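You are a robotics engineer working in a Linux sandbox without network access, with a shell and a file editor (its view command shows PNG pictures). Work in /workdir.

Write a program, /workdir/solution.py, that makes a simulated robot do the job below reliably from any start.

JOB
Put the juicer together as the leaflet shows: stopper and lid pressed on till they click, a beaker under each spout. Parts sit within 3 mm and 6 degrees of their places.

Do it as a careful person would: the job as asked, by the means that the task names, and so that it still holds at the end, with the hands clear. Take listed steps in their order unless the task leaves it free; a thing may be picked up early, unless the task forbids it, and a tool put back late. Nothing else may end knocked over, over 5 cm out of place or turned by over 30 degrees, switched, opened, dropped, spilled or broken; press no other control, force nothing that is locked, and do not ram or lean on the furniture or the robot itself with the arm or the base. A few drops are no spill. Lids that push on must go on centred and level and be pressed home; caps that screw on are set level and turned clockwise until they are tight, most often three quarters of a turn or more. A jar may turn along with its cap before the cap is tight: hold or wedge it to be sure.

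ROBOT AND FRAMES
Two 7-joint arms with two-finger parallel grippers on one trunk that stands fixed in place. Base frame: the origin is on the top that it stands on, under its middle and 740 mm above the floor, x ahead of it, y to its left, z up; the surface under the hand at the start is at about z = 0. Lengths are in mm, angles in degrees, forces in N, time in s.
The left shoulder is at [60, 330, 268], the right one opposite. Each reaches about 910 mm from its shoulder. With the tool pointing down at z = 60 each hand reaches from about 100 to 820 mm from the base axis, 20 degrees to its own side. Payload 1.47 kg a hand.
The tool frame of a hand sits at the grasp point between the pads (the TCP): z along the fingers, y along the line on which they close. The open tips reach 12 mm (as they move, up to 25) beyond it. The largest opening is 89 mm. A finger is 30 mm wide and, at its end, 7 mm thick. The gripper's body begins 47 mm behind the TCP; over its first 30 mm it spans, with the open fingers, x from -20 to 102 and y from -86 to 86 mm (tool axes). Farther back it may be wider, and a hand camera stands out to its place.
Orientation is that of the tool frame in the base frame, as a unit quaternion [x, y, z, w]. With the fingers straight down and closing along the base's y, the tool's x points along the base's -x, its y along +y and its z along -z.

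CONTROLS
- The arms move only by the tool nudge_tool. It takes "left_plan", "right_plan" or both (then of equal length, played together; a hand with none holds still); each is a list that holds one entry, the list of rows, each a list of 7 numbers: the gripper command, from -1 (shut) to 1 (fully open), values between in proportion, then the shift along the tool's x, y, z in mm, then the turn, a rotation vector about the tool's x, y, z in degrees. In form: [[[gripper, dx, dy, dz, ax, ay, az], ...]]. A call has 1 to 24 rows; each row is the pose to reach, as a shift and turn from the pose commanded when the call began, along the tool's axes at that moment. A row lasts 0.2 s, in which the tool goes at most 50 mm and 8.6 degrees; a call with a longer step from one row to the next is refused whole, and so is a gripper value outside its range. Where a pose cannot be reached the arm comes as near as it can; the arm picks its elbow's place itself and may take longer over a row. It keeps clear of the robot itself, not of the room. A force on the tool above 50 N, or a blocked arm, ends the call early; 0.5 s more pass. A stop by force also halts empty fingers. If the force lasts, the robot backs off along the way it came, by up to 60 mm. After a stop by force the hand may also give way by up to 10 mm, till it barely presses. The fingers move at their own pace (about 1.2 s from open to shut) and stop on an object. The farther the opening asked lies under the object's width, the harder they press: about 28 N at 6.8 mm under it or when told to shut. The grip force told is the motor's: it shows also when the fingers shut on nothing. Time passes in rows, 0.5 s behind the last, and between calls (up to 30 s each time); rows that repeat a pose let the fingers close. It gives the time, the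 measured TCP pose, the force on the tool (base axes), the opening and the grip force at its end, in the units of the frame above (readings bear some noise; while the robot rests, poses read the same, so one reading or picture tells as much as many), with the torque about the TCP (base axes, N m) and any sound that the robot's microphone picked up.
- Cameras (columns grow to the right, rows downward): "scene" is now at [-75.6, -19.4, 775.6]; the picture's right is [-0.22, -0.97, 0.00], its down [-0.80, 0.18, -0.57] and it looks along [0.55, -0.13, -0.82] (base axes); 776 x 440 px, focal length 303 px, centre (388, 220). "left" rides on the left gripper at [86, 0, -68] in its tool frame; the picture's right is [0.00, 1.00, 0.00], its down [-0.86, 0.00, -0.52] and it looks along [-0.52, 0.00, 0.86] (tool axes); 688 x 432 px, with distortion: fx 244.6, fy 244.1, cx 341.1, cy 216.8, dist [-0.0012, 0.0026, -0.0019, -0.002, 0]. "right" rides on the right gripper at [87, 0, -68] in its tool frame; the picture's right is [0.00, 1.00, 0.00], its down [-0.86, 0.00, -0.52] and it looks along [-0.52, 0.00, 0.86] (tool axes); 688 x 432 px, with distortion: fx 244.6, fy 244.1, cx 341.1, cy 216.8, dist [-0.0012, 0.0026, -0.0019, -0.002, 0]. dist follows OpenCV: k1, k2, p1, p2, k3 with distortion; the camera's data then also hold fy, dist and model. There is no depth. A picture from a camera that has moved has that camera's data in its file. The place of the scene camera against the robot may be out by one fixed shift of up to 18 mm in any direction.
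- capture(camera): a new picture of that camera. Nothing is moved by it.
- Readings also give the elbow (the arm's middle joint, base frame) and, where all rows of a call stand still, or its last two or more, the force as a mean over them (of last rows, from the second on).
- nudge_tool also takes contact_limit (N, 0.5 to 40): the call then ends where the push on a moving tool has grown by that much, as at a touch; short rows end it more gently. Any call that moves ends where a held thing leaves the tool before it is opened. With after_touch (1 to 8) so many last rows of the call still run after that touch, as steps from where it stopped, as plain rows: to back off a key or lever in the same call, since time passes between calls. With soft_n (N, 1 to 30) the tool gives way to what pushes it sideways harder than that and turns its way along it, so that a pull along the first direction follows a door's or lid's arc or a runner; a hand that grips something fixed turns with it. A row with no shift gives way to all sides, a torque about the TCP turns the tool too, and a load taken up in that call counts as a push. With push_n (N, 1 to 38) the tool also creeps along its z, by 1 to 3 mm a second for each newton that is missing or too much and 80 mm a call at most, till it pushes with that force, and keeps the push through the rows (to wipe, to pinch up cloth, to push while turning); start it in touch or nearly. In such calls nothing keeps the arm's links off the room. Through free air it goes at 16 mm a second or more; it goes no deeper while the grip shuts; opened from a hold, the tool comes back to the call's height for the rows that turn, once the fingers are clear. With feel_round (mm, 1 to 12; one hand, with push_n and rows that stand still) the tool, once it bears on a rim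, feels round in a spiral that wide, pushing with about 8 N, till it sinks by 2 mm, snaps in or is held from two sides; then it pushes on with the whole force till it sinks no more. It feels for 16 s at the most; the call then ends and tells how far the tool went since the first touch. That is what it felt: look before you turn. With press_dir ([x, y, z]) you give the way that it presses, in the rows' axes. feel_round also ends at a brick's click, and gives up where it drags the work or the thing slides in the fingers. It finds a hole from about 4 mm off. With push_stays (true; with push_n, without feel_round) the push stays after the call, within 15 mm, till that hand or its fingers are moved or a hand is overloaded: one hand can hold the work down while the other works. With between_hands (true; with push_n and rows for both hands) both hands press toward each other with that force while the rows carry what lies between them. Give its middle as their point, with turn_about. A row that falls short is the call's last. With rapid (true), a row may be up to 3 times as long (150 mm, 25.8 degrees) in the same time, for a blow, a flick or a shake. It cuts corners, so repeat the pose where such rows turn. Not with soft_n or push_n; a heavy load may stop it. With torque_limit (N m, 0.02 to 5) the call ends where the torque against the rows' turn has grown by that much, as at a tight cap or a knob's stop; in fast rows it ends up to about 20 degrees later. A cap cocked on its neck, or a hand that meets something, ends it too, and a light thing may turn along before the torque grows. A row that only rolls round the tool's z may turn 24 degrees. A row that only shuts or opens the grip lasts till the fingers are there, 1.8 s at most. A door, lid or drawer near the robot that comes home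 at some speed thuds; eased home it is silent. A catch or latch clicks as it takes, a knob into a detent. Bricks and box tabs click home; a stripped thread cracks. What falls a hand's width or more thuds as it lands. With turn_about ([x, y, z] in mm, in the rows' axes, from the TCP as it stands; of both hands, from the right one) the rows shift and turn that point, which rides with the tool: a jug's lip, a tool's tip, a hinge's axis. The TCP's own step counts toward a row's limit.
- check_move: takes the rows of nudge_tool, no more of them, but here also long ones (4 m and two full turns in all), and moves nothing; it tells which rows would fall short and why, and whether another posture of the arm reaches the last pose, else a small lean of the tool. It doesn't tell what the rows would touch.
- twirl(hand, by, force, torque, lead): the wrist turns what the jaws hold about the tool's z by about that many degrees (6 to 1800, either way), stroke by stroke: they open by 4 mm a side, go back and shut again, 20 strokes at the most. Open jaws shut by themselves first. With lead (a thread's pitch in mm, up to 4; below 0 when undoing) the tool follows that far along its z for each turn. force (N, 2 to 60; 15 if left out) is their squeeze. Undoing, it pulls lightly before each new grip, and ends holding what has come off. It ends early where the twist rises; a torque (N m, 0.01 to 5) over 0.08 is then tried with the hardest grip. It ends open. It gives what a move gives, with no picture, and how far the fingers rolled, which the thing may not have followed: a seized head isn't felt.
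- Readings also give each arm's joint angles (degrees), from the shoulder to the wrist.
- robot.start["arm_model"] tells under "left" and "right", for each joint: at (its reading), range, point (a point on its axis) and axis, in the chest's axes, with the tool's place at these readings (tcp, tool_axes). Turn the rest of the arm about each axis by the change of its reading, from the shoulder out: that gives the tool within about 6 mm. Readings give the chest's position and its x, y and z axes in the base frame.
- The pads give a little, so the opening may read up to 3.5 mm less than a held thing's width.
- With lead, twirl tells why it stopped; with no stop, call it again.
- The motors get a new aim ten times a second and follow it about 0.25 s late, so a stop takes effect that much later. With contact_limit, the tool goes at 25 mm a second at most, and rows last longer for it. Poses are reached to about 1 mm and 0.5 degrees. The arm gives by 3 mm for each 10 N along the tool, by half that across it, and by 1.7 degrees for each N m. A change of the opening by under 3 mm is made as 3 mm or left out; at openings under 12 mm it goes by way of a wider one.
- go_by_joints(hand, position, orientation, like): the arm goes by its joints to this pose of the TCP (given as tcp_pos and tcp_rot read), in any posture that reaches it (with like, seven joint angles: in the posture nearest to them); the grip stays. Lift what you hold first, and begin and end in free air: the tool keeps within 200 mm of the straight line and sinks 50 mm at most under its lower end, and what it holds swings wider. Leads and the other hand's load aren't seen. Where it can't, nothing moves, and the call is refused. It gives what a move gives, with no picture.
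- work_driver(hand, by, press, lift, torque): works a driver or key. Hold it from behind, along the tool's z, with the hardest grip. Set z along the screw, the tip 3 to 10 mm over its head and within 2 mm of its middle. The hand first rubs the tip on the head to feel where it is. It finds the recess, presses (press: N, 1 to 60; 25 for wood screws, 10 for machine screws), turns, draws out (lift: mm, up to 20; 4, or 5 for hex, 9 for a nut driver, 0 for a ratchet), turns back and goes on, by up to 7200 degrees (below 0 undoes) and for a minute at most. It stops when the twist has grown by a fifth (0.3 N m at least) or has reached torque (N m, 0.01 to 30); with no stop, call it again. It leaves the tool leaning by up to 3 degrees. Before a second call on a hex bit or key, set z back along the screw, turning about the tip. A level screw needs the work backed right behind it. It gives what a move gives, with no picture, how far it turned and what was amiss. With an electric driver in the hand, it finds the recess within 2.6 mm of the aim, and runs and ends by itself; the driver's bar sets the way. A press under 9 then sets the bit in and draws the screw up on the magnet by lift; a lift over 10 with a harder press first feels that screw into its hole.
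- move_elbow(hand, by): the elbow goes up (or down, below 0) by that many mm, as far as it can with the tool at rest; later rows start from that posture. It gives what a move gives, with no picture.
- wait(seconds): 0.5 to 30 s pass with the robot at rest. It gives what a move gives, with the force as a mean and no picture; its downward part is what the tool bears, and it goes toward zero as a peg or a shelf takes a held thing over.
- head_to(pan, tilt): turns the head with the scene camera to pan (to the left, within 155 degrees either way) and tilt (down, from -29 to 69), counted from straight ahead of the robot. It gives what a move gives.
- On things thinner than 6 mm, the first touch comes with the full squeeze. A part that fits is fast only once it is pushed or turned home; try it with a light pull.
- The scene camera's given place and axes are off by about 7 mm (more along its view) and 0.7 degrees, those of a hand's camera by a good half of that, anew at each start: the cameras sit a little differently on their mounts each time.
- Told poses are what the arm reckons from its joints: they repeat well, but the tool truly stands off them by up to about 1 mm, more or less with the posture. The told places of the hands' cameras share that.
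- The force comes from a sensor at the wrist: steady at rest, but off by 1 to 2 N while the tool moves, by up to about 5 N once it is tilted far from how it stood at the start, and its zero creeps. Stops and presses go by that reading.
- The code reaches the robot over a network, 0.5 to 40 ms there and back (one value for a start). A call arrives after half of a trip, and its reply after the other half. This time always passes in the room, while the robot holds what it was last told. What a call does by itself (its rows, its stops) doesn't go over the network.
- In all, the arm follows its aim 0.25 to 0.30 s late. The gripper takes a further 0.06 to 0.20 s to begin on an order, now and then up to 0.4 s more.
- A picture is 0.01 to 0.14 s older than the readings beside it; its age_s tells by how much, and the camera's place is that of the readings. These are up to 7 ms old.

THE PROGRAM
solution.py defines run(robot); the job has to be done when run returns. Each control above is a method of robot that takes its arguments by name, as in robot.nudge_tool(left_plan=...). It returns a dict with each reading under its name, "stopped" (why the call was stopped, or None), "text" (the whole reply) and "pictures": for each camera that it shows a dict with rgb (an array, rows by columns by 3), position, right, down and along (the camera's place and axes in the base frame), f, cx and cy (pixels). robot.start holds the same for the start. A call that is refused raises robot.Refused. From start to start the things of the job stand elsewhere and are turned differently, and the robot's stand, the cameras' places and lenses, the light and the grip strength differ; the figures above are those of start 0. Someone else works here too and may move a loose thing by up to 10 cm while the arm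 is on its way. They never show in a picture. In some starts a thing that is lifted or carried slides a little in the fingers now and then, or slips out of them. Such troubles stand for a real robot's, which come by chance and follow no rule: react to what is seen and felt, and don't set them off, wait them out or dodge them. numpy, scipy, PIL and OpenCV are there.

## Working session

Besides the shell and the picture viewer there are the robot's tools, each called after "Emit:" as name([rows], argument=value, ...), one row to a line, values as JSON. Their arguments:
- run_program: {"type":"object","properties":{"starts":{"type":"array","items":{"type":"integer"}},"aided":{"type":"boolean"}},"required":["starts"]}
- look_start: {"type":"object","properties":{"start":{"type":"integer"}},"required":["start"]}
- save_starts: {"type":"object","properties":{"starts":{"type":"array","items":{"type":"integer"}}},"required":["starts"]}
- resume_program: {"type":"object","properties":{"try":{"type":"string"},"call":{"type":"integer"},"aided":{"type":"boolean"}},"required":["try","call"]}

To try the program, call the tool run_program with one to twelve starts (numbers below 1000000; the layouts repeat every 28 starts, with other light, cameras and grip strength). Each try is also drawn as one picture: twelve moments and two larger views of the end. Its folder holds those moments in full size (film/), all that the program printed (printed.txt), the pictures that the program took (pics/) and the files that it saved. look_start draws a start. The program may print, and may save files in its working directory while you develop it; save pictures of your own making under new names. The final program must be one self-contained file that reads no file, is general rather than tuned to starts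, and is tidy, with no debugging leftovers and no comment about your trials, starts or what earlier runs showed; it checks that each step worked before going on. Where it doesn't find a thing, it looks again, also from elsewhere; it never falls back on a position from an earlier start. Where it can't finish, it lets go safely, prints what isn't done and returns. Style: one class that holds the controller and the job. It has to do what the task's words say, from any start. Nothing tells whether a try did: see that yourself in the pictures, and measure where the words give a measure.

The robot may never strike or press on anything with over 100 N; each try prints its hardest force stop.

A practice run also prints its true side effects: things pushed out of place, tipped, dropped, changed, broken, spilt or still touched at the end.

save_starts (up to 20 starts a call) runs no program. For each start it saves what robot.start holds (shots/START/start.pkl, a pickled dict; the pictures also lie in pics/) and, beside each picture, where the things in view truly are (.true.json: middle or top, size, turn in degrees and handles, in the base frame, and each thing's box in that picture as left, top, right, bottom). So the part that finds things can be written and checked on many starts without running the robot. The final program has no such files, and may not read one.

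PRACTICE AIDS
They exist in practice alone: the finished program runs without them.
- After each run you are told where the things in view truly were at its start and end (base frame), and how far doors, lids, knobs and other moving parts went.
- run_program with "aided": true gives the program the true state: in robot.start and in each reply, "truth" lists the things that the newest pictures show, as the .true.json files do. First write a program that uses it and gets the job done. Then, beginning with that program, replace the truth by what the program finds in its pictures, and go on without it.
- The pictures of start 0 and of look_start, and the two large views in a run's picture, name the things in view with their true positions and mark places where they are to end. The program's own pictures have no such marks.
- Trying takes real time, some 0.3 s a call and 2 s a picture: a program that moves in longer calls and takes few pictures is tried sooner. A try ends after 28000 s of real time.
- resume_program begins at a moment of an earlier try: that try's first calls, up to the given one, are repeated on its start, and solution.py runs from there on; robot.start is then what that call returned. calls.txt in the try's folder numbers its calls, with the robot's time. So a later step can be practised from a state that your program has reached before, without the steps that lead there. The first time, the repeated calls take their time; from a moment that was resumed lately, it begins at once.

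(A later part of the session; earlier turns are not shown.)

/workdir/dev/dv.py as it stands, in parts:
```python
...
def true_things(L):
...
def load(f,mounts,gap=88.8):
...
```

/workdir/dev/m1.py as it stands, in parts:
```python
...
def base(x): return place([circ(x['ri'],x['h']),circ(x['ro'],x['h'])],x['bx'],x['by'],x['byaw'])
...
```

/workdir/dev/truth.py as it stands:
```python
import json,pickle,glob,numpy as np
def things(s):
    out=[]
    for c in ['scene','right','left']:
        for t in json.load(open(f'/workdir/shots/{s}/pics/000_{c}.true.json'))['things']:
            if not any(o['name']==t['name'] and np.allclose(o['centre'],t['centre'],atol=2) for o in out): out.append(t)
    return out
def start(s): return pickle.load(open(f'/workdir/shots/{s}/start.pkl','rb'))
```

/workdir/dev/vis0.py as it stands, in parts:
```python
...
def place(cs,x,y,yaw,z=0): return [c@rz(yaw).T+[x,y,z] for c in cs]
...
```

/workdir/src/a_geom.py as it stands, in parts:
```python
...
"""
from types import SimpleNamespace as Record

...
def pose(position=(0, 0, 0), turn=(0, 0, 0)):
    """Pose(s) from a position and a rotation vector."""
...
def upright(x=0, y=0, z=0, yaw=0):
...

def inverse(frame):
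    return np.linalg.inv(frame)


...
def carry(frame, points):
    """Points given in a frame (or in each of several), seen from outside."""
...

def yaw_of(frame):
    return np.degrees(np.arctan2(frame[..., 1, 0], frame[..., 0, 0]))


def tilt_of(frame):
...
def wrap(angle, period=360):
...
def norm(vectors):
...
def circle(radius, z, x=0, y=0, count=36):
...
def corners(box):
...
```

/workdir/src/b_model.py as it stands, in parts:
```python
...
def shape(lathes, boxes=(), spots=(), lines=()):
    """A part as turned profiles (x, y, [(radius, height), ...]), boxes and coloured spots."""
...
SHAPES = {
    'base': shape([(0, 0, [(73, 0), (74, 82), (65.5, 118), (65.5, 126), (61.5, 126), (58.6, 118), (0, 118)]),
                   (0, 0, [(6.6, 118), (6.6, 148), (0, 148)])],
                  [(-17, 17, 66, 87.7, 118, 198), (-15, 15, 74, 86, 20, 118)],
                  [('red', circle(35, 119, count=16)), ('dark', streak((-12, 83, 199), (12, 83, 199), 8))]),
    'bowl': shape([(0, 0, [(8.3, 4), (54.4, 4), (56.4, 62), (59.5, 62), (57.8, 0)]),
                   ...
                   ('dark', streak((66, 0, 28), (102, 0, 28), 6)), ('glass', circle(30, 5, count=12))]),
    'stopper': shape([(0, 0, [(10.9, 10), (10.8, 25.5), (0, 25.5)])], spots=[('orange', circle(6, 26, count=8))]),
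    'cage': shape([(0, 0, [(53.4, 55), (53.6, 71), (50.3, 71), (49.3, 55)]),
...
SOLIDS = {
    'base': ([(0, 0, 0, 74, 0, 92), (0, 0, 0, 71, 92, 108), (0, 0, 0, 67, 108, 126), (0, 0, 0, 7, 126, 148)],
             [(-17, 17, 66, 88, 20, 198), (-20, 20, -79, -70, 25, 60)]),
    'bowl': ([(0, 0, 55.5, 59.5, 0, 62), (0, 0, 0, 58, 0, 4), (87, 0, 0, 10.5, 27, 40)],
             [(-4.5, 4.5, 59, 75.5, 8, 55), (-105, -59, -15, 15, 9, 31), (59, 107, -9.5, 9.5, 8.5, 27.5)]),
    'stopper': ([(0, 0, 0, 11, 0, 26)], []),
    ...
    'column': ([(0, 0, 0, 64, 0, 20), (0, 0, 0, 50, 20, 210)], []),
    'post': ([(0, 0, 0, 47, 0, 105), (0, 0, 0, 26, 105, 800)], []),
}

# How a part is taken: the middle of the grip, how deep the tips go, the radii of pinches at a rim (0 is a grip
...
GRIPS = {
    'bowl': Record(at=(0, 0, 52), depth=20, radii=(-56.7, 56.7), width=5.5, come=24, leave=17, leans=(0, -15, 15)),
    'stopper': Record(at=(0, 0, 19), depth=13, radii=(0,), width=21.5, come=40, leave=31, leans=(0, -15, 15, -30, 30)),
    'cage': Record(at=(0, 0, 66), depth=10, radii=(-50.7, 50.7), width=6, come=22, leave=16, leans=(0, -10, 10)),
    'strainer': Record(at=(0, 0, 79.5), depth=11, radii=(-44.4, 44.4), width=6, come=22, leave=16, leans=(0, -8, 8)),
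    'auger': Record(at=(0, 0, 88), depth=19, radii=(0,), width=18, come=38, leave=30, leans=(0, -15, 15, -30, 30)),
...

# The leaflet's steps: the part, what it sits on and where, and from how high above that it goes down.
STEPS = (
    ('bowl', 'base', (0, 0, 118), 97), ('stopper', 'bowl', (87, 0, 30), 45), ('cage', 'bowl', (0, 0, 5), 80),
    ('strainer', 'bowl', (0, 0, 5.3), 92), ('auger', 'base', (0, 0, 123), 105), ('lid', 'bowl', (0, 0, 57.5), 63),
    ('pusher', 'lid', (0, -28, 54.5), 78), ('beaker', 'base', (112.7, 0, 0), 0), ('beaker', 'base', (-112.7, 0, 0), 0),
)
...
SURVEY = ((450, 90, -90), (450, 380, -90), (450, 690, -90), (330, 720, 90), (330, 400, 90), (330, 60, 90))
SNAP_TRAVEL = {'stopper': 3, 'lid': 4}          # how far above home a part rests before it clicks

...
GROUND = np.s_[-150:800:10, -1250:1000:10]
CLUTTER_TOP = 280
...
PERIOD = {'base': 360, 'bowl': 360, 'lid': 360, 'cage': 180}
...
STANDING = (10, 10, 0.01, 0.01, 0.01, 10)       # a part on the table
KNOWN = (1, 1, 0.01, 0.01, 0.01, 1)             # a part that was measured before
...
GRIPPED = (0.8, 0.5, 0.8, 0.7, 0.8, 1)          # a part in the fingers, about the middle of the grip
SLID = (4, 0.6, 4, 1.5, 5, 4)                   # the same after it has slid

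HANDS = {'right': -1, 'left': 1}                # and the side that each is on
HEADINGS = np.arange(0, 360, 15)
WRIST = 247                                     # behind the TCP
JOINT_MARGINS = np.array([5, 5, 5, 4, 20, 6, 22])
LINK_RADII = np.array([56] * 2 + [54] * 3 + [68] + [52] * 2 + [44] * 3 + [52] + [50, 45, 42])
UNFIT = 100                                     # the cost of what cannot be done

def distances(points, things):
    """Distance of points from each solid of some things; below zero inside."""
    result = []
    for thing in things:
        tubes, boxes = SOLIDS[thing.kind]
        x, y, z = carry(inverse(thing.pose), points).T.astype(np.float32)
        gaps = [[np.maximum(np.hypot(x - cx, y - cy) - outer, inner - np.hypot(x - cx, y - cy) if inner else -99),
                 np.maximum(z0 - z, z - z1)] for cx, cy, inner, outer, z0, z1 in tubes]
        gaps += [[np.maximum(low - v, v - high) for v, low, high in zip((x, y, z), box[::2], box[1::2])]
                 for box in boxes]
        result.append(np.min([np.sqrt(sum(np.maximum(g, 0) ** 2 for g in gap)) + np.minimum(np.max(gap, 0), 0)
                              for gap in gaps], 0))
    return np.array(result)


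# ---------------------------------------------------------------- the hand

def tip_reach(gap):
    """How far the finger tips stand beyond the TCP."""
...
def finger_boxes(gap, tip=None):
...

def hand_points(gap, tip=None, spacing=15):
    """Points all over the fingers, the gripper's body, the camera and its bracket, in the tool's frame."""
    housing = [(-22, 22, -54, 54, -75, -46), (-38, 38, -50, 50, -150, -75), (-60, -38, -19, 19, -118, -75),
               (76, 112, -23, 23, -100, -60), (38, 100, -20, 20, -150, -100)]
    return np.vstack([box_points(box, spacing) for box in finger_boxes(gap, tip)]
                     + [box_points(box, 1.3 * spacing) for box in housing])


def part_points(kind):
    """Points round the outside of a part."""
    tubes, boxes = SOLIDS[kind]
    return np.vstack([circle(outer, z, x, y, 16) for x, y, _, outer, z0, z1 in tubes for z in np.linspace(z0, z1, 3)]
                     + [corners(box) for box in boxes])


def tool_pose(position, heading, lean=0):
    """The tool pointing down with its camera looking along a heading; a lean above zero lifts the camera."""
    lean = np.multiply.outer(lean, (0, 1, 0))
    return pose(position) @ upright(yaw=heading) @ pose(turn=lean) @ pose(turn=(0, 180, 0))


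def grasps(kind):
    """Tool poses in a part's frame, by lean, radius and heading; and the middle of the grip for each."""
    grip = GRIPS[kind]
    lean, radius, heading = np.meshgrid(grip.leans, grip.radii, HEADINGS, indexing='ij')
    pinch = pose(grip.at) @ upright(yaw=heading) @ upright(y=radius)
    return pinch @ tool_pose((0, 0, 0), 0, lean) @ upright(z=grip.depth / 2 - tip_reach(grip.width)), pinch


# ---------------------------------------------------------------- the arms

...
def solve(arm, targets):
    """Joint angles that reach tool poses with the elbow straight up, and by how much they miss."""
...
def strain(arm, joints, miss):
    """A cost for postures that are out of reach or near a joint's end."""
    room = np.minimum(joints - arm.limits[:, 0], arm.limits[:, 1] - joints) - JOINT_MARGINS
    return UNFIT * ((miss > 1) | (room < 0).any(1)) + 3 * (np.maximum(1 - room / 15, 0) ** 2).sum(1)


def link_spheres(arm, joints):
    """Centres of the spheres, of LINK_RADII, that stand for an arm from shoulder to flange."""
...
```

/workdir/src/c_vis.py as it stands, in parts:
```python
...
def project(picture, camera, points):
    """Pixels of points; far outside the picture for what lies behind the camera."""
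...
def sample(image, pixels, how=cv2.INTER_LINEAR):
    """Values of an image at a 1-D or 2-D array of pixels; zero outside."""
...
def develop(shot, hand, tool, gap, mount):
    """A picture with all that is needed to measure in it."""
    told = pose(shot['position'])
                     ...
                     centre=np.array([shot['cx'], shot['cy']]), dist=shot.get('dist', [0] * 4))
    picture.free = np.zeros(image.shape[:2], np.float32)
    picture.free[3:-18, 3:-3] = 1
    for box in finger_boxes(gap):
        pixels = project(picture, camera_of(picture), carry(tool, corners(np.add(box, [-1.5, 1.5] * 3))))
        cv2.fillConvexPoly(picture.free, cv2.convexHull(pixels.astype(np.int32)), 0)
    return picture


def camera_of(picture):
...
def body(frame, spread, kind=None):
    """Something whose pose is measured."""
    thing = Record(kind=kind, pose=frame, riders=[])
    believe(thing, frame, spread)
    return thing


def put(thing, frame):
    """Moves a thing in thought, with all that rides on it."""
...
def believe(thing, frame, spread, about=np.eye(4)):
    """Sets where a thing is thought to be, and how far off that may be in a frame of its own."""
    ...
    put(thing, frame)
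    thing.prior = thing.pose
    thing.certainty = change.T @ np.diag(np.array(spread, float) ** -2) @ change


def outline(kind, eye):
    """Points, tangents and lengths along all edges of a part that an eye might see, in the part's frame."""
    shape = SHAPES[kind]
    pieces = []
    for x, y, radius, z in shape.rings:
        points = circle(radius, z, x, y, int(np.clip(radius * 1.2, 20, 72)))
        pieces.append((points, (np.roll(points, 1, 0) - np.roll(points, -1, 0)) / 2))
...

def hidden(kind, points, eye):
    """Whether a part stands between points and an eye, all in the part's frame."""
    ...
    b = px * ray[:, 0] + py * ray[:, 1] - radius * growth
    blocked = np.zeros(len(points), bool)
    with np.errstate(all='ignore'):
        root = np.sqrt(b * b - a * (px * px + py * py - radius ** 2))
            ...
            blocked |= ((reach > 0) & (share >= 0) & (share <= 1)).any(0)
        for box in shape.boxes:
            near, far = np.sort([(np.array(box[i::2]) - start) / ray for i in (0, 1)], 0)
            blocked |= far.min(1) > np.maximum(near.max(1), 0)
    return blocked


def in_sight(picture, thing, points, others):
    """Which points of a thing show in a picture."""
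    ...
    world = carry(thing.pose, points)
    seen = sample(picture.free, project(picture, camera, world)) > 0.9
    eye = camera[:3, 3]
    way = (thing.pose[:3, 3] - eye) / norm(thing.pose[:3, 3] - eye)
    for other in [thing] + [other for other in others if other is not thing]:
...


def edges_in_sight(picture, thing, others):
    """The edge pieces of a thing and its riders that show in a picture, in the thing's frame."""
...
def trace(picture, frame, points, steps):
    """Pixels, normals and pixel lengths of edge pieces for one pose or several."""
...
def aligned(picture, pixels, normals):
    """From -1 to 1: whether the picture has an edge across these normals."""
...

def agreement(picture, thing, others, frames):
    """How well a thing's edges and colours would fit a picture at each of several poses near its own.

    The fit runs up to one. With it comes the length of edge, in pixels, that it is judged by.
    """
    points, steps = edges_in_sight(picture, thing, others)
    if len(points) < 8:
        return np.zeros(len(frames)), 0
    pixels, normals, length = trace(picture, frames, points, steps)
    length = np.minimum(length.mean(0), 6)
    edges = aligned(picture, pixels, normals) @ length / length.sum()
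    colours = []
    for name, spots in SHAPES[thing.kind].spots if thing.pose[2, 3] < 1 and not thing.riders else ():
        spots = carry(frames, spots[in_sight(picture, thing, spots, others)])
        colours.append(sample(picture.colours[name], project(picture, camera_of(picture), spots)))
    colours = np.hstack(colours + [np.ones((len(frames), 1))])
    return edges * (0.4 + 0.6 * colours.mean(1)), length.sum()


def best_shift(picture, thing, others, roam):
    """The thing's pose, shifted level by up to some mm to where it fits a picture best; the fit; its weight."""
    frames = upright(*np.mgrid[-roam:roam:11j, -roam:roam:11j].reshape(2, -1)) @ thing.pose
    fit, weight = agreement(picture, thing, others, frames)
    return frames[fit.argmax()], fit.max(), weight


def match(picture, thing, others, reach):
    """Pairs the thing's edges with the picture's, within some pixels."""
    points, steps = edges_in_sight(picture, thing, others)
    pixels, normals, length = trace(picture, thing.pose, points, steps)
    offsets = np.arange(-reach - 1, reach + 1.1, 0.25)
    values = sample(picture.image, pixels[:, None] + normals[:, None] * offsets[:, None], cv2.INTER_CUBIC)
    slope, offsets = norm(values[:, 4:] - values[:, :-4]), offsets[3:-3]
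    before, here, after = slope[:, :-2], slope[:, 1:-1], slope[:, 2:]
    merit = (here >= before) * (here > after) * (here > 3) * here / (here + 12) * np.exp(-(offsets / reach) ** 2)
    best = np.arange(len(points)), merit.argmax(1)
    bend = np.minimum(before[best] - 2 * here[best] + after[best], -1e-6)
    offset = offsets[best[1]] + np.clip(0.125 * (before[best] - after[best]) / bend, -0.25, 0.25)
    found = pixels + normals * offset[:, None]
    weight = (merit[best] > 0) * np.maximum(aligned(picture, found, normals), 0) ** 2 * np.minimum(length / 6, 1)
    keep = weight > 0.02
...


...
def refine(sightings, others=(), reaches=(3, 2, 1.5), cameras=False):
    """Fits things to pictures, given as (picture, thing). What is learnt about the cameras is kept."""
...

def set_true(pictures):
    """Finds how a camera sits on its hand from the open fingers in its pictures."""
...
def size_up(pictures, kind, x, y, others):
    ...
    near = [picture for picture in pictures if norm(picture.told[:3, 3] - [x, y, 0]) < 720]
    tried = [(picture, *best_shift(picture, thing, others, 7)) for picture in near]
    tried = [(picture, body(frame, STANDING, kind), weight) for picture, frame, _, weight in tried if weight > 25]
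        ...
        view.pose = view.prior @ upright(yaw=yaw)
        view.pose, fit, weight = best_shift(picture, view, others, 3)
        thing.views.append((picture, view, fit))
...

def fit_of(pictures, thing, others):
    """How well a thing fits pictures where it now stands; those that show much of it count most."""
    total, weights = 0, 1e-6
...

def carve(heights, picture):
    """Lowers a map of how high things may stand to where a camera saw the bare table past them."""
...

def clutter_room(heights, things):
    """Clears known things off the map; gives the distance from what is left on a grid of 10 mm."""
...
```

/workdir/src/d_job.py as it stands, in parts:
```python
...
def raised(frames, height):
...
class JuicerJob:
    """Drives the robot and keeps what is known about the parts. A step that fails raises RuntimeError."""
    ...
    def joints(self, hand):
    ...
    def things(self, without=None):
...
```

```bash
cd /workdir; cat > dev/t11.py <<'E'
from dv import *
import dv
class R: pass
def clear(j,hand,tools,shell,things):
    arm=j.arms[hand]; q,m=solve(arm,tools); ok=strain(arm,q,m)<UNFIT
    P=carry(tools,shell); S=link_spheres(arm,q); n=len(tools)
    dh=lambda th:distances(P.reshape(-1,3),th).reshape(len(th),n,-1).min(2).min(0)
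    da=lambda th:(distances(S[:,5:].reshape(-1,3),th).reshape(len(th),n,-1)-LINK_RADII[5:]).min(2).min(0)
    own,oth=(1,2) if hand=='right' else (2,1); f=j.fixtures
    b=lambda th:np.minimum(dh(th),da(th))
    slf=np.minimum((norm(P[:,:,None]-S[:,None,:5])-LINK_RADII[:5]).min((1,2)),(norm(S[:,10:,None]-S[:,None,:5])-LINK_RADII[:5]-LINK_RADII[10:,None]).min((1,2)))
    wall=700-np.maximum(P[...,0].max(1),(S[...,0]+LINK_RADII).max(1)); tab=np.minimum(P[...,2].min(1),(S[:,5:,2]-LINK_RADII[5:]).min(1))
    M=np.c_[dh(things),da(things)-6,b([f[0]])-4,b([f[own]])-16,b([f[oth]])-45,slf-10,wall-4,tab]
    return np.where(ok,M.min(1),-99),M
for L in range(28):
    r=R(); r.start=TR.start(L); j=JuicerJob(r); j.base=[t for t in true_things(L) if t.kind=='base'][0]
    for kind,sup,off,rise in STEPS[:7]:
        j.placed.append(body([t for t in [j.base]+j.placed if t.kind==sup][0].pose@pose(off),KNOWN,kind))
    for s in (1,-1):
        F=j.base.pose@pose((s*112.7,0,0)); txt=''; best0=0
        for name,g in (('across',Record(at=(0,0,89),depth=22,radii=(0,),width=56,leave=66,leans=tuple(range(-75,91,15)))),('rim',Record(at=(0,0,92),depth=16,radii=(-24.8,24.8),width=7.6,leave=16,leans=tuple(range(-45,46,15))))):
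            GRIPS['beaker']=g; T=grasps('beaker')[0]; tools=F@T.reshape(-1,4,4); shell=hand_points(g.leave,tip_reach(g.width))
            own=distances(carry(tools,shell).reshape(-1,3),[body(F,KNOWN,'beaker')]).reshape(len(tools),-1).min(1)
            res=[clear(j,h,tools,shell,j.things()) for h in HANDS]; c=np.array([np.where(own>1,x[0],-99) for x in res]); h,i=np.unravel_index(c.argmax(),c.shape)
            txt+=f' | {name} {c.max():.0f} n{(c>2).sum()} {list(HANDS)[h][0]} lean {g.leans[np.unravel_index(i,T.shape[:3])[0]]}'+(f' {res[h][1][i].round()}' if c.max()<6 else '')
            if name=='across': best0=(c>4).sum()
        if best0<12: print(L,F[:2,3].round(),txt)
E
OMP_NUM_THREADS=1 python3 dev/t11.py
```

```text
3 [ 171. -236.]  | across -3 n0 r lean -60 [ -3.  95.  10.   2. 279.  67. 486.  27.] | rim -3 n0 r lean -30 [ -3.  39.  79.  20. 316.  42. 502.  78.]
4 [ 224. -329.]  | across -1 n0 r lean -75 [ -1. 117. 304.   1. 537.  72. 425.  -1.] | rim -4 n0 r lean -30 [ -4.  39. 218.  29. 413.  53. 416.  78.]
4 [ 449. -321.]  | across 17 n13 r lean -30 | rim 11 n14 r lean -30
5 [172. 152.]  | across 4 n1 r lean -15 [  4.  48.  29. 250.  15. 230. 484.  74.] | rim 1 n0 r lean -30 [  1.  70.  54. 223.  19. 259. 438.  78.]
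6 [140.  58.]  | across 7 n8 r lean 45 | rim 7 n7 r lean -30
7 [ 133. -398.]  | across -10 n0 r lean -75 [-10.  62. 271.  -9. 535.  95. 281.  -1.] | rim -7 n0 r lean -30 [ -7.  20. 227.  -6. 556.  28. 384.  78.]
8 [144. 193.]  | across -5 n0 r lean -30 [ -5.  50.  28. 255.  -0. 208. 505.  72.] | rim 0 n0 r lean -15 [  0.  53.   5. 249.   3. 233. 520.  80.]
9 [151. -62.]  | across 17 n8 r lean -45 | rim 11 n7 r lean -30
10 [131.  33.]  | across 7 n7 r lean -45 | rim 7 n2 r lean -30
11 [243. 160.]  | across 17 n13 r lean -45 | rim 9 n10 r lean -30
14 [ 180. -261.]  | across 3 n1 r lean -60 [  3. 105.  15.   3. 257.  69. 470.  27.] | rim 1 n0 r lean -30 [  1.  70. 110.  43. 334.  44. 455.  78.]
15 [147. -22.]  | across 14 n8 r lean -30 | rim 8 n4 r lean -30
18 [513.  48.]  | across 10 n9 r lean -30 | rim 7 n4 r lean -30
23 [117. -33.]  | across -0 n0 r lean -45 [ -0.  86.   2. 206.  54. 227. 507.  60.] | rim 1 n0 r lean -30 [  1.  70.  21.  98. 248.  60. 540.  78.]
24 [ 457. -215.]  | across 17 n18 r lean -45 | rim 9 n10 r lean -30
24 [ 237. -262.]  | across 0 n0 l lean -15 [  0.  24.  76. 234.   2. 295. 418.  74.] | rim -1 n0 r lean -30 [ -1.  55. 143.  82. 351.  45. 409.  78.]
27 [ 675. -248.]  | across -18 n0 r lean -75 [-18.   6. 247. 225. 450. 238. -18.  -1.] | rim -19 n0 r lean -30 [-19.  -0. 277. 224. 516. 257.  -8.  78.]
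```

```bash
cd /workdir; python3 - <<'E'
s=open('dev/t11.py').read()
s=s[:s.index('for L in range(28)')]+'''
dv.HEADINGS=np.arange(0,360,5)
for L,sg in ((3,-1),(4,1),(5,1),(7,1),(8,-1),(14,1),(23,1),(24,-1),(27,-1)):
    r=R(); r.start=TR.start(L); j=JuicerJob(r); j.base=[t for t in true_things(L) if t.kind=='base'][0]
    for kind,sup,off,rise in STEPS[:7]:
        j.placed.append(body([t for t in [j.base]+j.placed if t.kind==sup][0].pose@pose(off),KNOWN,kind))
    F=j.base.pose@pose((sg*112.7,0,0)); print(L,F[:2,3].round())
    for name,g in (('across',Record(at=(0,0,89),depth=22,radii=(0,),width=56,leave=63,leans=tuple(range(-70,91,10)))),('low',Record(at=(0,0,70),depth=22,radii=(0,),width=56,leave=63,leans=tuple(range(50,91,10)))),('rim',Record(at=(0,0,93),depth=14,radii=(-24.8,24.8),width=7.6,leave=14,leans=tuple(range(-45,46,15))))):
        GRIPS['beaker']=g; T=grasps('beaker')[0]; tools=F@T.reshape(-1,4,4); shell=hand_points(g.leave,tip_reach(g.width))
        own=distances(carry(tools,shell).reshape(-1,3),[body(F,KNOWN,'beaker')]).reshape(len(tools),-1).min(1)
        res=[clear(j,h,tools,shell,j.things()) for h in HANDS]; c=np.array([np.where(own>1,x[0],-99) for x in res]); h,i=np.unravel_index(c.argmax(),c.shape)
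        u=np.unravel_index(i,T.shape[:3])
        print('   ',name,f'{c.max():.0f} n{(c>2).sum()} {list(HANDS)[h][0]} lean {g.leans[u[0]]} head {wrap(dv.HEADINGS[u[2]]+yaw_of(F)):.0f}',res[h][1][i].round())
        c=np.array([np.where(own>1,x[1].min(1),-99) for x in res]); h,i=np.unravel_index(c.argmax(),c.shape); u=np.unravel_index(i,T.shape[:3]); q,m=solve(j.arms[list(HANDS)[h]],tools[i][None])
        print('       no limits',f'{c.max():.0f} {list(HANDS)[h][0]} lean {g.leans[u[0]]} head {wrap(dv.HEADINGS[u[2]]+yaw_of(F)):.0f}',q.round(),m.round())
'''
open('dev/t12.py','w').write(s)
E
OMP_NUM_THREADS=1 python3 dev/t12.py
```

```text
3 [ 171. -236.]
    across -1 n0 r lean -50 head -36 [ -1.  87.  41.  -1. 311.  47. 488.  49.]
       no limits -1 r lean -50 head -36 [[101. -28.   0. 175. -33.  77. -23.]] [0.]
    low -15 n0 l lean 50 head -21 [-15.  -4. 101. 184.   7. 309. 182.  51.]
       no limits -2 r lean 90 head -66 [[-33.  31.   0. 151.  33.  88. 179.]] [0.]
    rim -21 n0 l lean 0 head 9 [-21.  15.  95. 243. -19. 288. 447.  86.]
       no limits -8 r lean 0 head -91 [[ 48. -93.   0. 187.  -0.  86. -41.]] [0.]
4 [ 224. -329.]
    across 0 n0 r lean -70 head 62 [  0. 112. 275.   3. 538.  64. 425.   8.]
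       no limits 0 r lean -70 head 62 [[-74.  -3.   0. 170.  41.  80.   9.]] [0.]
    low -19 n0 l lean 50 head 92 [-10. -19.  60. 227.  -8. 294. 397.   7.]
       no limits -0 r lean 90 head -118 [[-78.  30.   0. 156.  40.  85. 176.]] [0.]
    rim -5 n0 l lean 0 head 137 [ -5.  35.  37. 204.  -5. 314. 391.  86.]
       no limits -4 r lean 0 head -128 [[  7. -81.   0. 185.   0.  76. -45.]] [0.]
5 [172. 152.]
    across 6 n3 r lean -20 head -20 [  6.  60.  17. 249.  14. 232. 492.  74.]
       no limits 6 r lean -20 head -20 [[ 85.  18.   0. 116. -24.  53. -59.]] [0.]
    low -15 n0 r lean 50 head -110 [-15.  -8.  29. 134.  73. 135. 463.  51.]
       no limits -2 r lean 70 head 75 [[  76.   89.    0.   10.    2.  149. -178.]] [61.]
    rim -4 n0 r lean 0 head -180 [ -4.  36.  55. 250.  32. 233. 412.  86.]
       no limits -4 r lean 0 head -180 [[ 78.  17.   0. 115.  -0.  48.  78.]] [0.]
7 [ 133. -398.]
    across -8 n0 r lean -70 head -144 [ -7.  87. 240.  -8. 497.  73. 317.   8.]
       no limits -8 r lean -70 head -144 [[ 15.   6.   0. 158. -20.  85.  -6.]] [0.]
    low -36 n0 l lean 80 head 21 [-28.  59. 102. 157. -36. 303. 184. -23.]
       no limits -8 r lean 90 head 41 [[ 21.  32.   0. 146. -20.  91. 180.]] [0.]
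    rim -50 n0 l lean 0 head 126 [-22.  -3.   7. 180. -50. 304. 458.  86.]
       no limits -22 r lean 0 head 126 [[ -30. -108.    0.  189.    0.   99.   24.]] [0.]
8 [144. 193.]
    across 2 n1 l lean -50 head 11 [  2.  94.   3.   9. 251.  44. 518.   6.]
       no limits 4 l lean -50 head 6 [[122. -35.   0. 179. -39.  76. -28.]] [0.]
    low -15 n0 r lean 50 head 31 [-15. -14.  85. 198.  -4. 264. 333.  51.]
       no limits -9 l lean 50 head 71 [[ -13.  -44.    0.  188.   42.   74. -149.]] [0.]
    rim -9 n0 r lean 0 head 111 [ -9.  34.  25. 250.   3. 233. 514.  86.]
       no limits -5 l lean 0 head 86 [[ 66. -80.   0. 185.  -0.  75. -28.]] [0.]
14 [ 180. -261.]
    across 3 n2 r lean -60 head -58 [  3. 105.  15.   4. 257.  69. 471.  27.]
       no limits 3 r lean -60 head -58 [[ 88.  -8.   0. 165. -29.  80. -13.]] [0.]
    low -25 n0 l lean 50 head 117 [ -2. -25.  45. 240. -24. 277. 461.  -8.]
       no limits 0 r lean 60 head 122 [[ 87.  -3.   0. 165. -31.  76. 169.]] [0.]
    rim -12 n0 l lean 0 head -163 [ -9.  -7.  80. 238. -12. 295. 409.  86.]
       no limits -4 r lean 0 head -143 [[ 40. -86.   0. 186.   0.  80.   3.]] [0.]
23 [117. -33.]
    across 2 n0 r lean -10 head -47 [  2.  37.   6. 175. 158. 136. 520.  76.]
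       no limits 2 r lean -10 head -47 [[ 84. -15.   0. 155. -10.  47. -42.]] [0.]
    low -13 n0 r lean 50 head -162 [  2.  90. -13. 124. 205. 106. 543.  51.]
       no limits -2 r lean 90 head 78 [[  79.   62.    0.   79.    1.  129. -180.]] [0.]
    rim -4 n0 r lean 0 head -152 [ -4.  36.  18. 177. 190. 130. 481.  86.]
       no limits -4 r lean 0 head -152 [[ 82. -18.   0. 156.   0.  41.  54.]] [0.]
24 [ 237. -262.]
    across 7 n3 r lean -70 head -28 [  7. 114.  70.  18. 335.  46. 427.   8.]
       no limits 11 r lean 80 head 157 [[ 105.    8.    0.  172.  -52.   80. -180.]] [0.]
    low -13 n0 l lean 50 head 127 [ -5. -13.  77. 238.  12. 279. 415. -12.]
       no limits 9 r lean 80 head 157 [[ 104.   15.    0.  170.  -54.   77. -176.]] [0.]
    rim -1 n0 l lean 0 head 97 [ -1.  40.  72. 229.  13. 303. 388.  86.]
       no limits -1 r lean 0 head -83 [[ 23. -70.   0. 183.  -0.  67. -74.]] [0.]
27 [ 675. -248.]
    across -17 n0 r lean -70 head -44 [-16.   7. 249. 228. 457. 238. -17.   8.]
       no limits -17 r lean -70 head -44 [[ 26.  36.   0. 110. -95.  62. -36.]] [0.]
    low -19 n0 r lean 60 head 141 [-19. -10. 261. 231. 476. 236. -17.  52.]
       no limits -19 r lean 60 head 141 [[ 21.  33.   0. 112. -95.  49. 139.]] [0.]
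    rim -23 n0 r lean 0 head 46 [-22.  -8. 296. 232. 555. 253. -23.  86.]
       no limits -23 r lean 0 head 46 [[  9.  33.   0.  92.  -0.  56. 143.]] [0.]
```

```bash
cd /workdir; python3 - <<'E'
s=open('dev/t11.py').read()
s=s[:s.index('for L in range(28)')].replace('wall=700-','wall=WALL-')+'''
import dv
ps,F,M=pickle.load(open('/tmp/sv55.pkl','rb')); H=np.full(np.mgrid[GROUND].shape[1:], float(CLUTTER_TOP))
for p in ps: carve(H,p)
WALL=np.mgrid[GROUND[0]][(H==0).sum(1)>=10].max()+5; print('wall',WALL)
for L,sg in ((3,-1),(4,1),(5,1),(7,1),(8,-1),(14,1),(23,1),(24,-1),(27,-1)):
    r=R(); r.start=TR.start(L); j=JuicerJob(r); j.base=[t for t in true_things(L) if t.kind=='base'][0]
    for kind,sup,off,rise in STEPS[:7]:
        j.placed.append(body([t for t in [j.base]+j.placed if t.kind==sup][0].pose@pose(off),KNOWN,kind))
    F=j.base.pose@pose((sg*112.7,0,0)); print(L,F[:2,3].round())
    for gap,hgt in ((20,55),(20,70)):
        le,he=np.meshgrid(np.arange(-70,71,10),np.arange(0,360,7.5),indexing='ij'); le,he=le.ravel(),he.ravel()
        ahead=np.sqrt(27.3**2-(gap/2)**2)
        sgn=np.where(le<=0,1,-1)   # direction of push in heading frame
        tools=F@upright(yaw=he)@upright(-sgn*ahead,0,hgt)@tool_pose((0,0,0),0,le)@upright(sgn*14,0,-tip_reach(gap))
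        shell=hand_points(gap)
        own=distances(carry(tools,shell).reshape(-1,3),[body(F,KNOWN,'beaker')]).reshape(len(tools),-1).min(1)
        res=[clear(j,h,tools,shell,j.things()) for h in HANDS]; c=np.array([np.where(own>-3,x[0],-99) for x in res]); h,i=np.unravel_index(c.argmax(),c.shape)
        print('   push',gap,hgt,f'{c.max():.0f} n{(c>4).sum()} {list(HANDS)[h][0]} lean {le[i]} head {wrap(he[i]+yaw_of(F)):.0f}',res[h][1][i].round(),own[i].round(1))
    dv.HEADINGS=np.arange(0,360,7.5)
    g=Record(at=(0,0,91),depth=12,radii=(0,),width=56,leave=63,leans=tuple(range(-70,71,10))); GRIPS['beaker']=g; T=grasps('beaker')[0]
    T=np.concatenate([T@upright(x) for x in (-8,0,8)],1); tools=F@T.reshape(-1,4,4); shell=hand_points(g.leave,tip_reach(g.width))
    own=distances(carry(tools,shell).reshape(-1,3),[body(F,KNOWN,'beaker')]).reshape(len(tools),-1).min(1)
    res=[clear(j,h,tools,shell,j.things()) for h in HANDS]; c=np.array([np.where(own>1,x[0],-99) for x in res]); h,i=np.unravel_index(c.argmax(),c.shape); u=np.unravel_index(i,T.shape[:3])
    print('   shallow',f'{c.max():.0f} n{(c>2).sum()} {list(HANDS)[h][0]} lean {g.leans[u[0]]} off {u[1]} head {wrap(dv.HEADINGS[u[2]]+yaw_of(F)):.0f}',res[h][1][i].round())
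'''
open('dev/t12.py','w').write(s)
E
OMP_NUM_THREADS=1 python3 dev/t12.py; python3 -c "
import sys; sys.path.insert(0,'dev')
from dv import *
print(tool_pose((0,0,0),0,-30))"
```

```text
wall 745
3 [ 171. -236.]
   push 20 55 26 n17 r lean -40 head 116 [ 26.  95. 206.  26. 489.  55. 426.  36.] -1.0
   push 20 70 28 n20 r lean -50 head 116 [ 28. 113. 228.  29. 490.  80. 412.  28.] -1.1
   shallow 1 n0 r lean -60 off 2 head -41 [  1. 103.   5.   5. 275.  71. 538.  25.]
4 [ 224. -329.]
   push 20 55 33 n25 r lean -40 head 70 [ 36. 111. 158.  33. 524.  45. 489.  36.] -1.0
   push 20 70 33 n29 r lean -40 head 70 [ 36. 114. 137.  33. 504.  47. 489.  51.] -1.0
   shallow 3 n8 r lean -70 off 0 head 62 [  3. 115. 257.   3. 541.  56. 471.  19.]
5 [172. 152.]
   push 20 55 32 n22 r lean -30 head -118 [ 35.  42.  60. 208.  32. 263. 439.  41.] -0.9
   push 20 70 32 n41 r lean -30 head -118 [ 35.  51.  61. 210.  32. 263. 439.  56.] -0.9
   shallow 12 n18 r lean -20 off 2 head -12 [ 12.  66.  13. 251.  19. 230. 548.  77.]
7 [ 133. -398.]
   push 20 55 18 n11 r lean -40 head -136 [ 26.  95. 249.  18. 482.  67. 405.  36.] -1.0
   push 20 70 21 n11 r lean -50 head -136 [ 28. 113. 237.  21. 469.  77. 382.  28.] -1.1
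   shallow -7 n0 r lean -70 off 2 head -144 [ -6.  92. 241.  -7. 495.  80. 356.   4.]
8 [144. 193.]
   push 20 55 13 n15 r lean -20 head 54 [ 14.  52.  13. 243.  44. 194. 579.  45.] -0.8
   push 20 70 17 n22 r lean 20 head -126 [ 17.  53.  17. 245.  33. 193. 556.  60.] -0.8
   shallow 5 n1 l lean -50 off 2 head 8 [ 11. 103.  23.   7. 267.  44. 558.   5.]
14 [ 180. -261.]
   push 20 55 38 n30 r lean -30 head -66 [ 38.  96.  69.  41. 298.  57. 534.  40.] -0.9
   push 20 70 41 n32 r lean -30 head -66 [ 41. 101.  70.  41. 299.  61. 534.  55.] -0.9
   shallow 7 n21 r lean -60 off 2 head -58 [  8. 113.   7.   8. 250.  74. 520.  25.]
23 [117. -33.]
   push 20 55 29 n19 r lean -40 head -97 [ 32.  96.  29. 241.  37. 234. 549.  36.] -1.0
   push 20 70 32 n23 r lean -40 head -97 [ 32. 100.  32. 243.  43. 235. 549.  51.] -1.0
   shallow 6 n6 r lean -10 off 2 head -60 [  6.  44.   6. 194. 137. 147. 561.  81.]
24 [ 237. -262.]
   push 20 55 36 n52 r lean -40 head -48 [ 40. 108.  62.  57. 294.  56. 507.  36.] -1.0
   push 20 70 40 n56 r lean -40 head -48 [ 40. 112.  62.  57. 296.  57. 507.  51.] -1.0
   shallow 9 n28 r lean -70 off 1 head -33 [  9. 117.  51.  18. 314.  62. 474.  12.]
27 [ 675. -248.]
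   push 20 55 16 n29 r lean 70 head -96 [ 16.  89. 426. 201. 647. 258.  22.  20.] -1.4
   push 20 70 16 n31 r lean 70 head -96 [ 16.  89. 423. 203. 647. 258.  22.  35.] -1.4
   shallow -6 n0 r lean 0 off 0 head -44 [ -6.  -1. 312. 226. 559. 256.  -3.  85.]
[[-0.87  0.    0.5   0.  ]
 [ 0.    1.    0.    0.  ]
 [-0.5   0.   -0.87  0.  ]
 [ 0.    0.    0.    1.  ]]
```

```bash
cd /workdir; cp -r src /tmp/src_v1; mkdir -p dev/old; cp -r src dev/old/v1; python3 - <<'E'
import re
s=open('src/b_model.py').read()
def rep(a,b,cnt=1):
    global s
    assert a in s,a
    s=s.replace(a,b,cnt)
rep("""'stopper': shape([(0, 0, [(10.9, 10), (10.8, 25.5), (0, 25.5)])], spots=[('orange', circle(6, 26, count=8))]),""",
"""'stopper': shape([(0, 0, [(0, 0), (6, 0), (6.5, 10), (10.9, 10), (10.8, 25.5), (0, 25.5)])],
                     spots=[('orange', circle(6, 26, count=8)), ('orange', circle(11.2, 18, count=8))]),""")
rep("""    'post': ([(0, 0, 0, 47, 0, 105), (0, 0, 0, 26, 105, 800)], []),
""","""    'post': ([(0, 0, 0, 47, 0, 105), (0, 0, 0, 26, 105, 800)], []),
    'table': ([], [(-900, 900, -1500, 1500, -500, 0)]),
""")
rep("""# The leaflet's steps:""","""STEEP_LEANS = (-90, -75, -60, -45, -30, 30, 45, 60, 75, 90)     # for a part that has fallen over

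# How a part that has fallen over can lie: two points (radius, height) of its outline that touch the table.
LYING = {
    'stopper': [((10.9, 10), (10.8, 25.5)), ((10.8, 25.5), (0, 25.5))],
    'cage': [((53, 9), (53.6, 71))],
    'strainer': [((31.2, 0), (47.6, 65.8))],
    'auger': [((23.4, 0), (37, 50)), ((37, 50), (9, 96))],
    'pusher': [((18.1, 0), (24.8, 60)), ((24.5, 77.3), (0, 77.3))],
    'beaker': [((25.6, 0), (28.6, 100))],
}

# How a beaker is pushed with the corners of both finger tips: the opening, where they touch, and the leans.
PUSH = Record(opening=28, behind=26.2, height=50, leans=np.array([-50, -40, -30, -20, -10, 10, 25, 40, 55, 70]))

# The leaflet's steps:""")
rep("""('beaker', 'base', (112.7, 0, 0), 0), ('beaker', 'base', (-112.7, 0, 0), 0),""","""('beaker', 'base', (112.7, 0, 0), 90),
    ('beaker', 'base', (-112.7, 0, 0), 90),""")
rep("SNAP_TRAVEL = {'stopper': 3, 'lid': 4}          # how far above home a part rests before it clicks","SNAP_TRAVEL = {'stopper': 2, 'lid': 3}          # how far above home a part may rest before it clicks")
rep("""SLID = (4, 0.6, 4, 1.5, 5, 4)                   # the same after it has slid
""","""SLID = (4, 0.6, 4, 1.5, 5, 4)                   # the same after it has slid
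SWUNG = (6, 0.6, 6, 2, 25, 8)                   # and after it has swung round
MOVED = (45, 45, 0.01, 0.01, 0.01, 15)          # the juicer after someone has moved it
ASKEW = (8, 8, 10, 10, 10, 10)                  # a part that fell onto its seat
""")
a=s.index('def distances(points, things):'); b=s.index('# ---------------------------------------------------------------- the hand')
s=s[:a]+'''@lru_cache(maxsize=None)
def part_points(kind):
    """Points round the outside of a part."""
    tubes, boxes = SOLIDS[kind]
    return np.vstack([circle(outer, z, x, y, 16) for x, y, _, outer, z0, z1 in tubes for z in np.linspace(z0, z1, 3)]
                     + [corners(box) for box in boxes])


def middle(kind, frame):
    """The point half way up a part's axis."""
    return frame[..., :3, 3] + frame[..., :3, 2] * part_points(kind)[:, 2].max() / 2


def on_table(kind, frame):
    return middle(kind, frame)[2] < 100


def lying_poses(kind):
    """The poses in which a part can lie on the table with its middle over the origin."""
    for (r0, z0), (r1, z1) in LYING.get(kind, ()):
        frame = pose(turn=(0, np.degrees(np.arctan2(z1 - z0, r1 - r0)), 0))
        yield upright(-middle(kind, frame)[0], 0, -frame[2, :3] @ (r0, 0, z0)) @ frame


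def distance(points, kind, frame, far=100):
    """Distance of points from a part, up to a limit; below zero inside."""
    tubes, boxes = SOLIDS[kind]
    local = (points - frame[:3, 3]) @ frame[:3, :3]
    near = ((local > part_points(kind).min(0) - far) & (local < part_points(kind).max(0) + far)).all(-1)
    x, y, z = local[near].T.astype(np.float32)
    gaps = [[np.maximum(np.hypot(x - cx, y - cy) - outer, inner - np.hypot(x - cx, y - cy) if inner else -99),
             np.maximum(z0 - z, z - z1)] for cx, cy, inner, outer, z0, z1 in tubes]
    gaps += [[np.maximum(low - v, v - high) for v, low, high in zip((x, y, z), box[::2], box[1::2])] for box in boxes]
    result = np.full(near.shape, float(far))
    result[near] = np.min([np.sqrt(sum(np.maximum(g, 0) ** 2 for g in gap)) + np.minimum(np.max(gap, 0), 0)
                           for gap in gaps], 0)
    return result


'''+s[b:]
a=s.index('def part_points(kind):\n    """Points round the outside of a part."""',s.index('def hand_points')); b=s.index('def tool_pose(')
s=s[:a]+s[b:]
a=s.index('def grasps(kind):'); b=s.index('# ---------------------------------------------------------------- the arms')
s=s[:a]+'''def grasps(part):
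    """A part's grasps, by lean and radius and then by heading: the tool and the grip's middle in the part's frame."""
    grip = GRIPS[part.kind]
    leans = sorted({*grip.leans, *(STEEP_LEANS if tilt_of(part.pose) > 20 else ())})
    lean, radius, heading = (table.ravel() for table in np.meshgrid(leans, grip.radii, HEADINGS, indexing='ij'))
    pinches = pose(grip.at) @ upright(yaw=heading) @ upright(y=radius)
    tools = pinches @ tool_pose((0, 0, 0), 0, lean) @ upright(z=grip.depth / 2 - tip_reach(grip.width))
    return Record(tools=tools, pinches=pinches, leans=lean)


def ways_out(tools, pinches, depth, rise):
    """Ways from grips to where the hand hovers, each as six shifts of which the fourth is clear of the place.

    They begin along the part's axis, back along the tool, and to either side.
    """
    lift = np.array([0, 0, 6.0])
    clear = lift + np.stack([pinches[:, :3, 2] * (depth + 12), tools[:, :3, 2] * -45,
                             pinches[:, :3, 0] * 55, pinches[:, :3, 0] * -55])
    hover = np.maximum(clear + lift, [-np.inf, -np.inf, rise])
    return np.stack([0 * clear, 0 * clear + lift, (lift + clear) / 2, clear, (clear + hover) / 2, hover], 2)


def push_poses(place, heading):
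    """Tool poses, by lean, that touch a beaker at a place so as to push it along a heading."""
    side = np.sign(PUSH.leans)
    return (upright(*place[:2], 0, heading) @ upright(-PUSH.behind, 0, PUSH.height)
            @ tool_pose((0, 0, 0), 90 + 90 * side, PUSH.leans) @ upright(-12 * side, 0, 3 - tip_reach(PUSH.opening)))


'''+s[b:]
rep('''    return UNFIT * ((miss > 1) | (room < 0).any(1)) + 3 * (np.maximum(1 - room / 15, 0) ** 2).sum(1)''',
'''    stretch = np.maximum(1 - joints[:, 3] / 70, 0)
    return UNFIT * ((miss > 1) | (room < 0).any(1)) + 3 * (np.maximum(1 - room / 15, 0) ** 2).sum(1) + 6 * stretch''')
rep('"""A cost for postures that are out of reach or near a joint\'s end."""','"""A cost for postures that are stretched, out of reach or near a joint\'s end."""')
open('src/b_model.py','w').write(s)

s=open('src/a_geom.py').read()
rep("from types import","from functools import lru_cache\nfrom types import")
rep('''def inverse(frame):''','''def raised(frame, height):
    return upright(z=height) @ frame


def inverse(frame):''')
rep('''def yaw_of(frame):''','''def level_axes(frame, point):
    """The base's axes at a point, seen from a frame."""
    return inverse(frame) @ pose(point)


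def yaw_of(frame):''')
open('src/a_geom.py','w').write(s)

s=open('src/c_vis.py').read()
rep('''    picture.free = np.zeros(image.shape[:2], np.float32)
    picture.free[3:-18, 3:-3] = 1
    for box in finger_boxes(gap):
        pixels = project(picture, camera_of(picture), carry(tool, corners(np.add(box, [-1.5, 1.5] * 3))))
''','''    picture.fingers = np.add(finger_boxes(gap), [-1.5, 1.5] * 3)
    picture.frame = np.zeros(image.shape[:2], np.float32)
    picture.frame[3:-18, 3:-3] = 1
    picture.free = picture.frame.copy()
    for box in picture.fingers:
        pixels = project(picture, camera_of(picture), carry(tool, corners(box)))
''')
rep('''    thing = Record(kind=kind, pose=frame, riders=[])''','''    thing = Record(kind=kind, pose=frame, riders=[], failed=[], clicked=False)''')
rep('''    thing.certainty = change.T @ np.diag(np.array(spread, float) ** -2) @ change
''','''    thing.certainty = change.T @ np.diag(np.array(spread, float) ** -2) @ change
    if thing.kind in GRIPS and thing.kind not in PERIOD:
        thing.certainty[5, 5] += 100


def stand(thing, frame, spread):
    """The same, with the doubt given in the base's axes about the thing's middle."""
    believe(thing, frame, spread, level_axes(frame, middle(thing.kind, frame)))
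''')
rep('''def hidden(kind, points, eye):''','''def behind_boxes(boxes, points, eye):
    """Whether any of some boxes stands between points and an eye."""
    boxes, ray = np.reshape(boxes, (-1, 1, 6)), eye - points + 1e-9
    near, far = np.sort([(boxes[..., i::2] - points) / ray for i in (0, 1)], 0)
    return (far.min(2) > np.maximum(near.max(2), 0)).any(0)


def hidden(kind, points, eye):''')
rep('''    blocked = np.zeros(len(points), bool)
    with''','''    blocked = behind_boxes(shape.boxes, start, eye)
    with''')
rep('''        for box in shape.boxes:
            near, far = np.sort([(np.array(box[i::2]) - start) / ray for i in (0, 1)], 0)
            blocked |= far.min(1) > np.maximum(near.max(1), 0)
''','')
rep('''    seen = sample(picture.free, project(picture, camera, world)) > 0.9
    eye = camera[:3, 3]
''','''    eye, back = camera[:3, 3], inverse(picture.tool)
    seen = sample(picture.frame, project(picture, camera, world)) > 0.9
    seen &= ~behind_boxes(picture.fingers, carry(back, world), carry(back, eye[None])[0])
''')
a=s.index('def agreement('); b=s.index('def match(')
s=s[:a]+'''def agreement(picture, thing, others, frames):
    """How well a thing's edges and colours would fit a picture at each of several poses near its own.

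    The fit runs up to one. With it comes the length of edge, in pixels, that it is judged by.
    """
    points, steps = edges_in_sight(picture, thing, others)
    if len(points) < 8:
        return np.zeros(len(frames)), 0
    pixels, normals, length = trace(picture, frames, points, steps)
    length = np.minimum(length.mean(0), 6)
    edges = aligned(picture, pixels, normals) @ length / length.sum()
    colours = [np.ones((len(frames), 1))]
    if thing.kind in SOLIDS and not thing.riders and carry(thing.pose, part_points(thing.kind))[:, 2].min() < 4:
        for name, spots in SHAPES[thing.kind].spots:
            spots = carry(frames, spots[in_sight(picture, thing, spots, others)])
            colours.append(sample(picture.colours[name], project(picture, camera_of(picture), spots)))
    return edges * (0.4 + 0.6 * np.hstack(colours).mean(1)), length.sum()


def fits(pictures, thing, others, frames):
    """The same for several pictures; those that show much of the thing count most."""
    total, weights = np.zeros(len(frames)), 1e-6
    for picture in pictures:
        fit, weight = agreement(picture, thing, others, frames)
        total, weights = total + fit * weight ** 2, weights + weight ** 2
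    return total / weights, np.sqrt(weights)


def fit_of(pictures, thing, others):
    return fits(pictures, thing, others, thing.pose[None])[0][0]


def best_shift(pictures, thing, others, roam):
    """The thing's pose, shifted level by up to some mm to where it fits pictures best; the fit; its weight."""
    frames = upright(*np.mgrid[-roam:roam:11j, -roam:roam:11j].reshape(2, -1)) @ thing.pose
    fit, weight = fits(pictures, thing, others, frames)
    return frames[fit.argmax()], fit.max(), weight


'''+s[b:]
rep('''def set_true(pictures):''','''def hunt(pictures, thing, others, frame, spread, about, count=1200):
    """Finds a thing that may be well off a pose, by trying many poses ever closer round the best. Gives the fit."""
    random, moves = np.random.default_rng(0), np.zeros((1, 6))
    put(thing, frame)
    for scale in (1.3, 0.45, 0.18, 0.07):
        moves = np.vstack([moves, moves[np.arange(count) % len(moves)] + random.normal(0, scale, (count, 6)) * spread])
        frames = frame @ about @ pose(moves[:, :3], moves[:, 3:]) @ inverse(about)
        order = np.argsort(-fits(pictures, thing, others, frames)[0] + 0.004 * ((moves / spread) ** 2).sum(1))
        moves = moves[order[:25]]
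        put(thing, frames[order[0]])
    believe(thing, thing.pose, np.multiply(spread, 0.5), about)
    refine([(picture, thing) for picture in pictures], others, (2, 1.5))
    return fit_of(pictures, thing, others)


def set_true(pictures):''')
rep("*best_shift(picture, thing, others, 7))","*best_shift([picture], thing, others, 7))")
rep("best_shift(picture, view, others, 3)","best_shift([picture], view, others, 3)")
a=s.index('def fit_of(pictures, thing, others):\n    """How well a thing fits pictures where'); b=s.index('def carve(')
s=s[:a]+'''def strays(pictures, heights, things):
    """Places where the map has bare table but pictures show something lying, the largest first."""
    ground = np.moveaxis(np.mgrid[GROUND], 0, -1)
    views, covered = 0, 0
    for picture in pictures:
        camera = camera_of(picture)
        pixels = project(picture, camera, np.dstack([ground, np.full(heights.shape, 10)]))
        seen = (sample(picture.free, pixels) > 0.9) & (norm(ground - camera[:2, 3]) < 1.4 * camera[2, 3])
        views, covered = views + seen, covered + seen * (sample(picture.colours['table'], pixels) < 0.5)
    new = (views >= 2) & (covered > 0.7 * views) & ndimage.binary_erosion(heights == 0) & ~footprints(things, 8)
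    labels, count = ndimage.label(ndimage.binary_dilation(new, iterations=2))
    blobs = sorted((ground[new & (labels == number + 1)] for number in range(count)), key=len, reverse=True)
    return [blob.mean(0) for blob in blobs if len(blob) > 1]


def size_up_lying(pictures, kind, place, others):
    """A part laid at a place in the way that fits the nearest pictures best."""
    pictures = sorted(pictures, key=lambda picture: norm(picture.told[:2, 3] - place))[:4]
    tried = []
    for rest in lying_poses(kind):
        for yaw in range(0, 360 if tilt_of(rest) < 170 else 1, 8):
            thing = body(upright(*place, 0, yaw) @ rest, STANDING, kind)
            thing.pose, thing.fit, _ = best_shift(pictures, thing, others, 14)
            tried.append(thing)
    tried = sorted(tried, key=lambda thing: -thing.fit)[:4]
    for thing in tried:
        about = level_axes(thing.pose, middle(kind, thing.pose))
        thing.fit = hunt(pictures, thing, others, thing.pose, np.multiply(STANDING, 0.4), about, 150)
    return max(tried, key=lambda thing: thing.fit)


def footprints(things, margin):
    """The cells of the map that things stand on, or nearly."""
    ground = np.moveaxis(np.mgrid[GROUND], 0, -1)
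    points = np.stack([np.dstack([ground, np.full(ground.shape[:2], z)]) for z in (5, 25, 55)])
    return np.any([ndimage.binary_fill_holes(distance(points, thing.kind, thing.pose).min(0) < margin)
                   for thing in things], 0)


'''+s[b:]
a=s.index('def clutter_room(')
s=s[:a]+'''def clutter_room(heights):
    """The distance from the clutter on a map, on a grid of 10 mm; below zero inside."""
    tops = ndimage.grey_dilation(ndimage.median_filter(heights, 3), 3)
    free = np.arange(0, 400, 10) > np.where(tops > 0, np.minimum(tops + 20, CLUTTER_TOP), -1)[..., None]
    inside = np.maximum(ndimage.distance_transform_edt(~free) - 1, 0)
    return (10 * (ndimage.distance_transform_edt(free) - inside)).astype(np.float32)
'''
open('src/c_vis.py','w').write(s)
E
```

```text
(no output)
```

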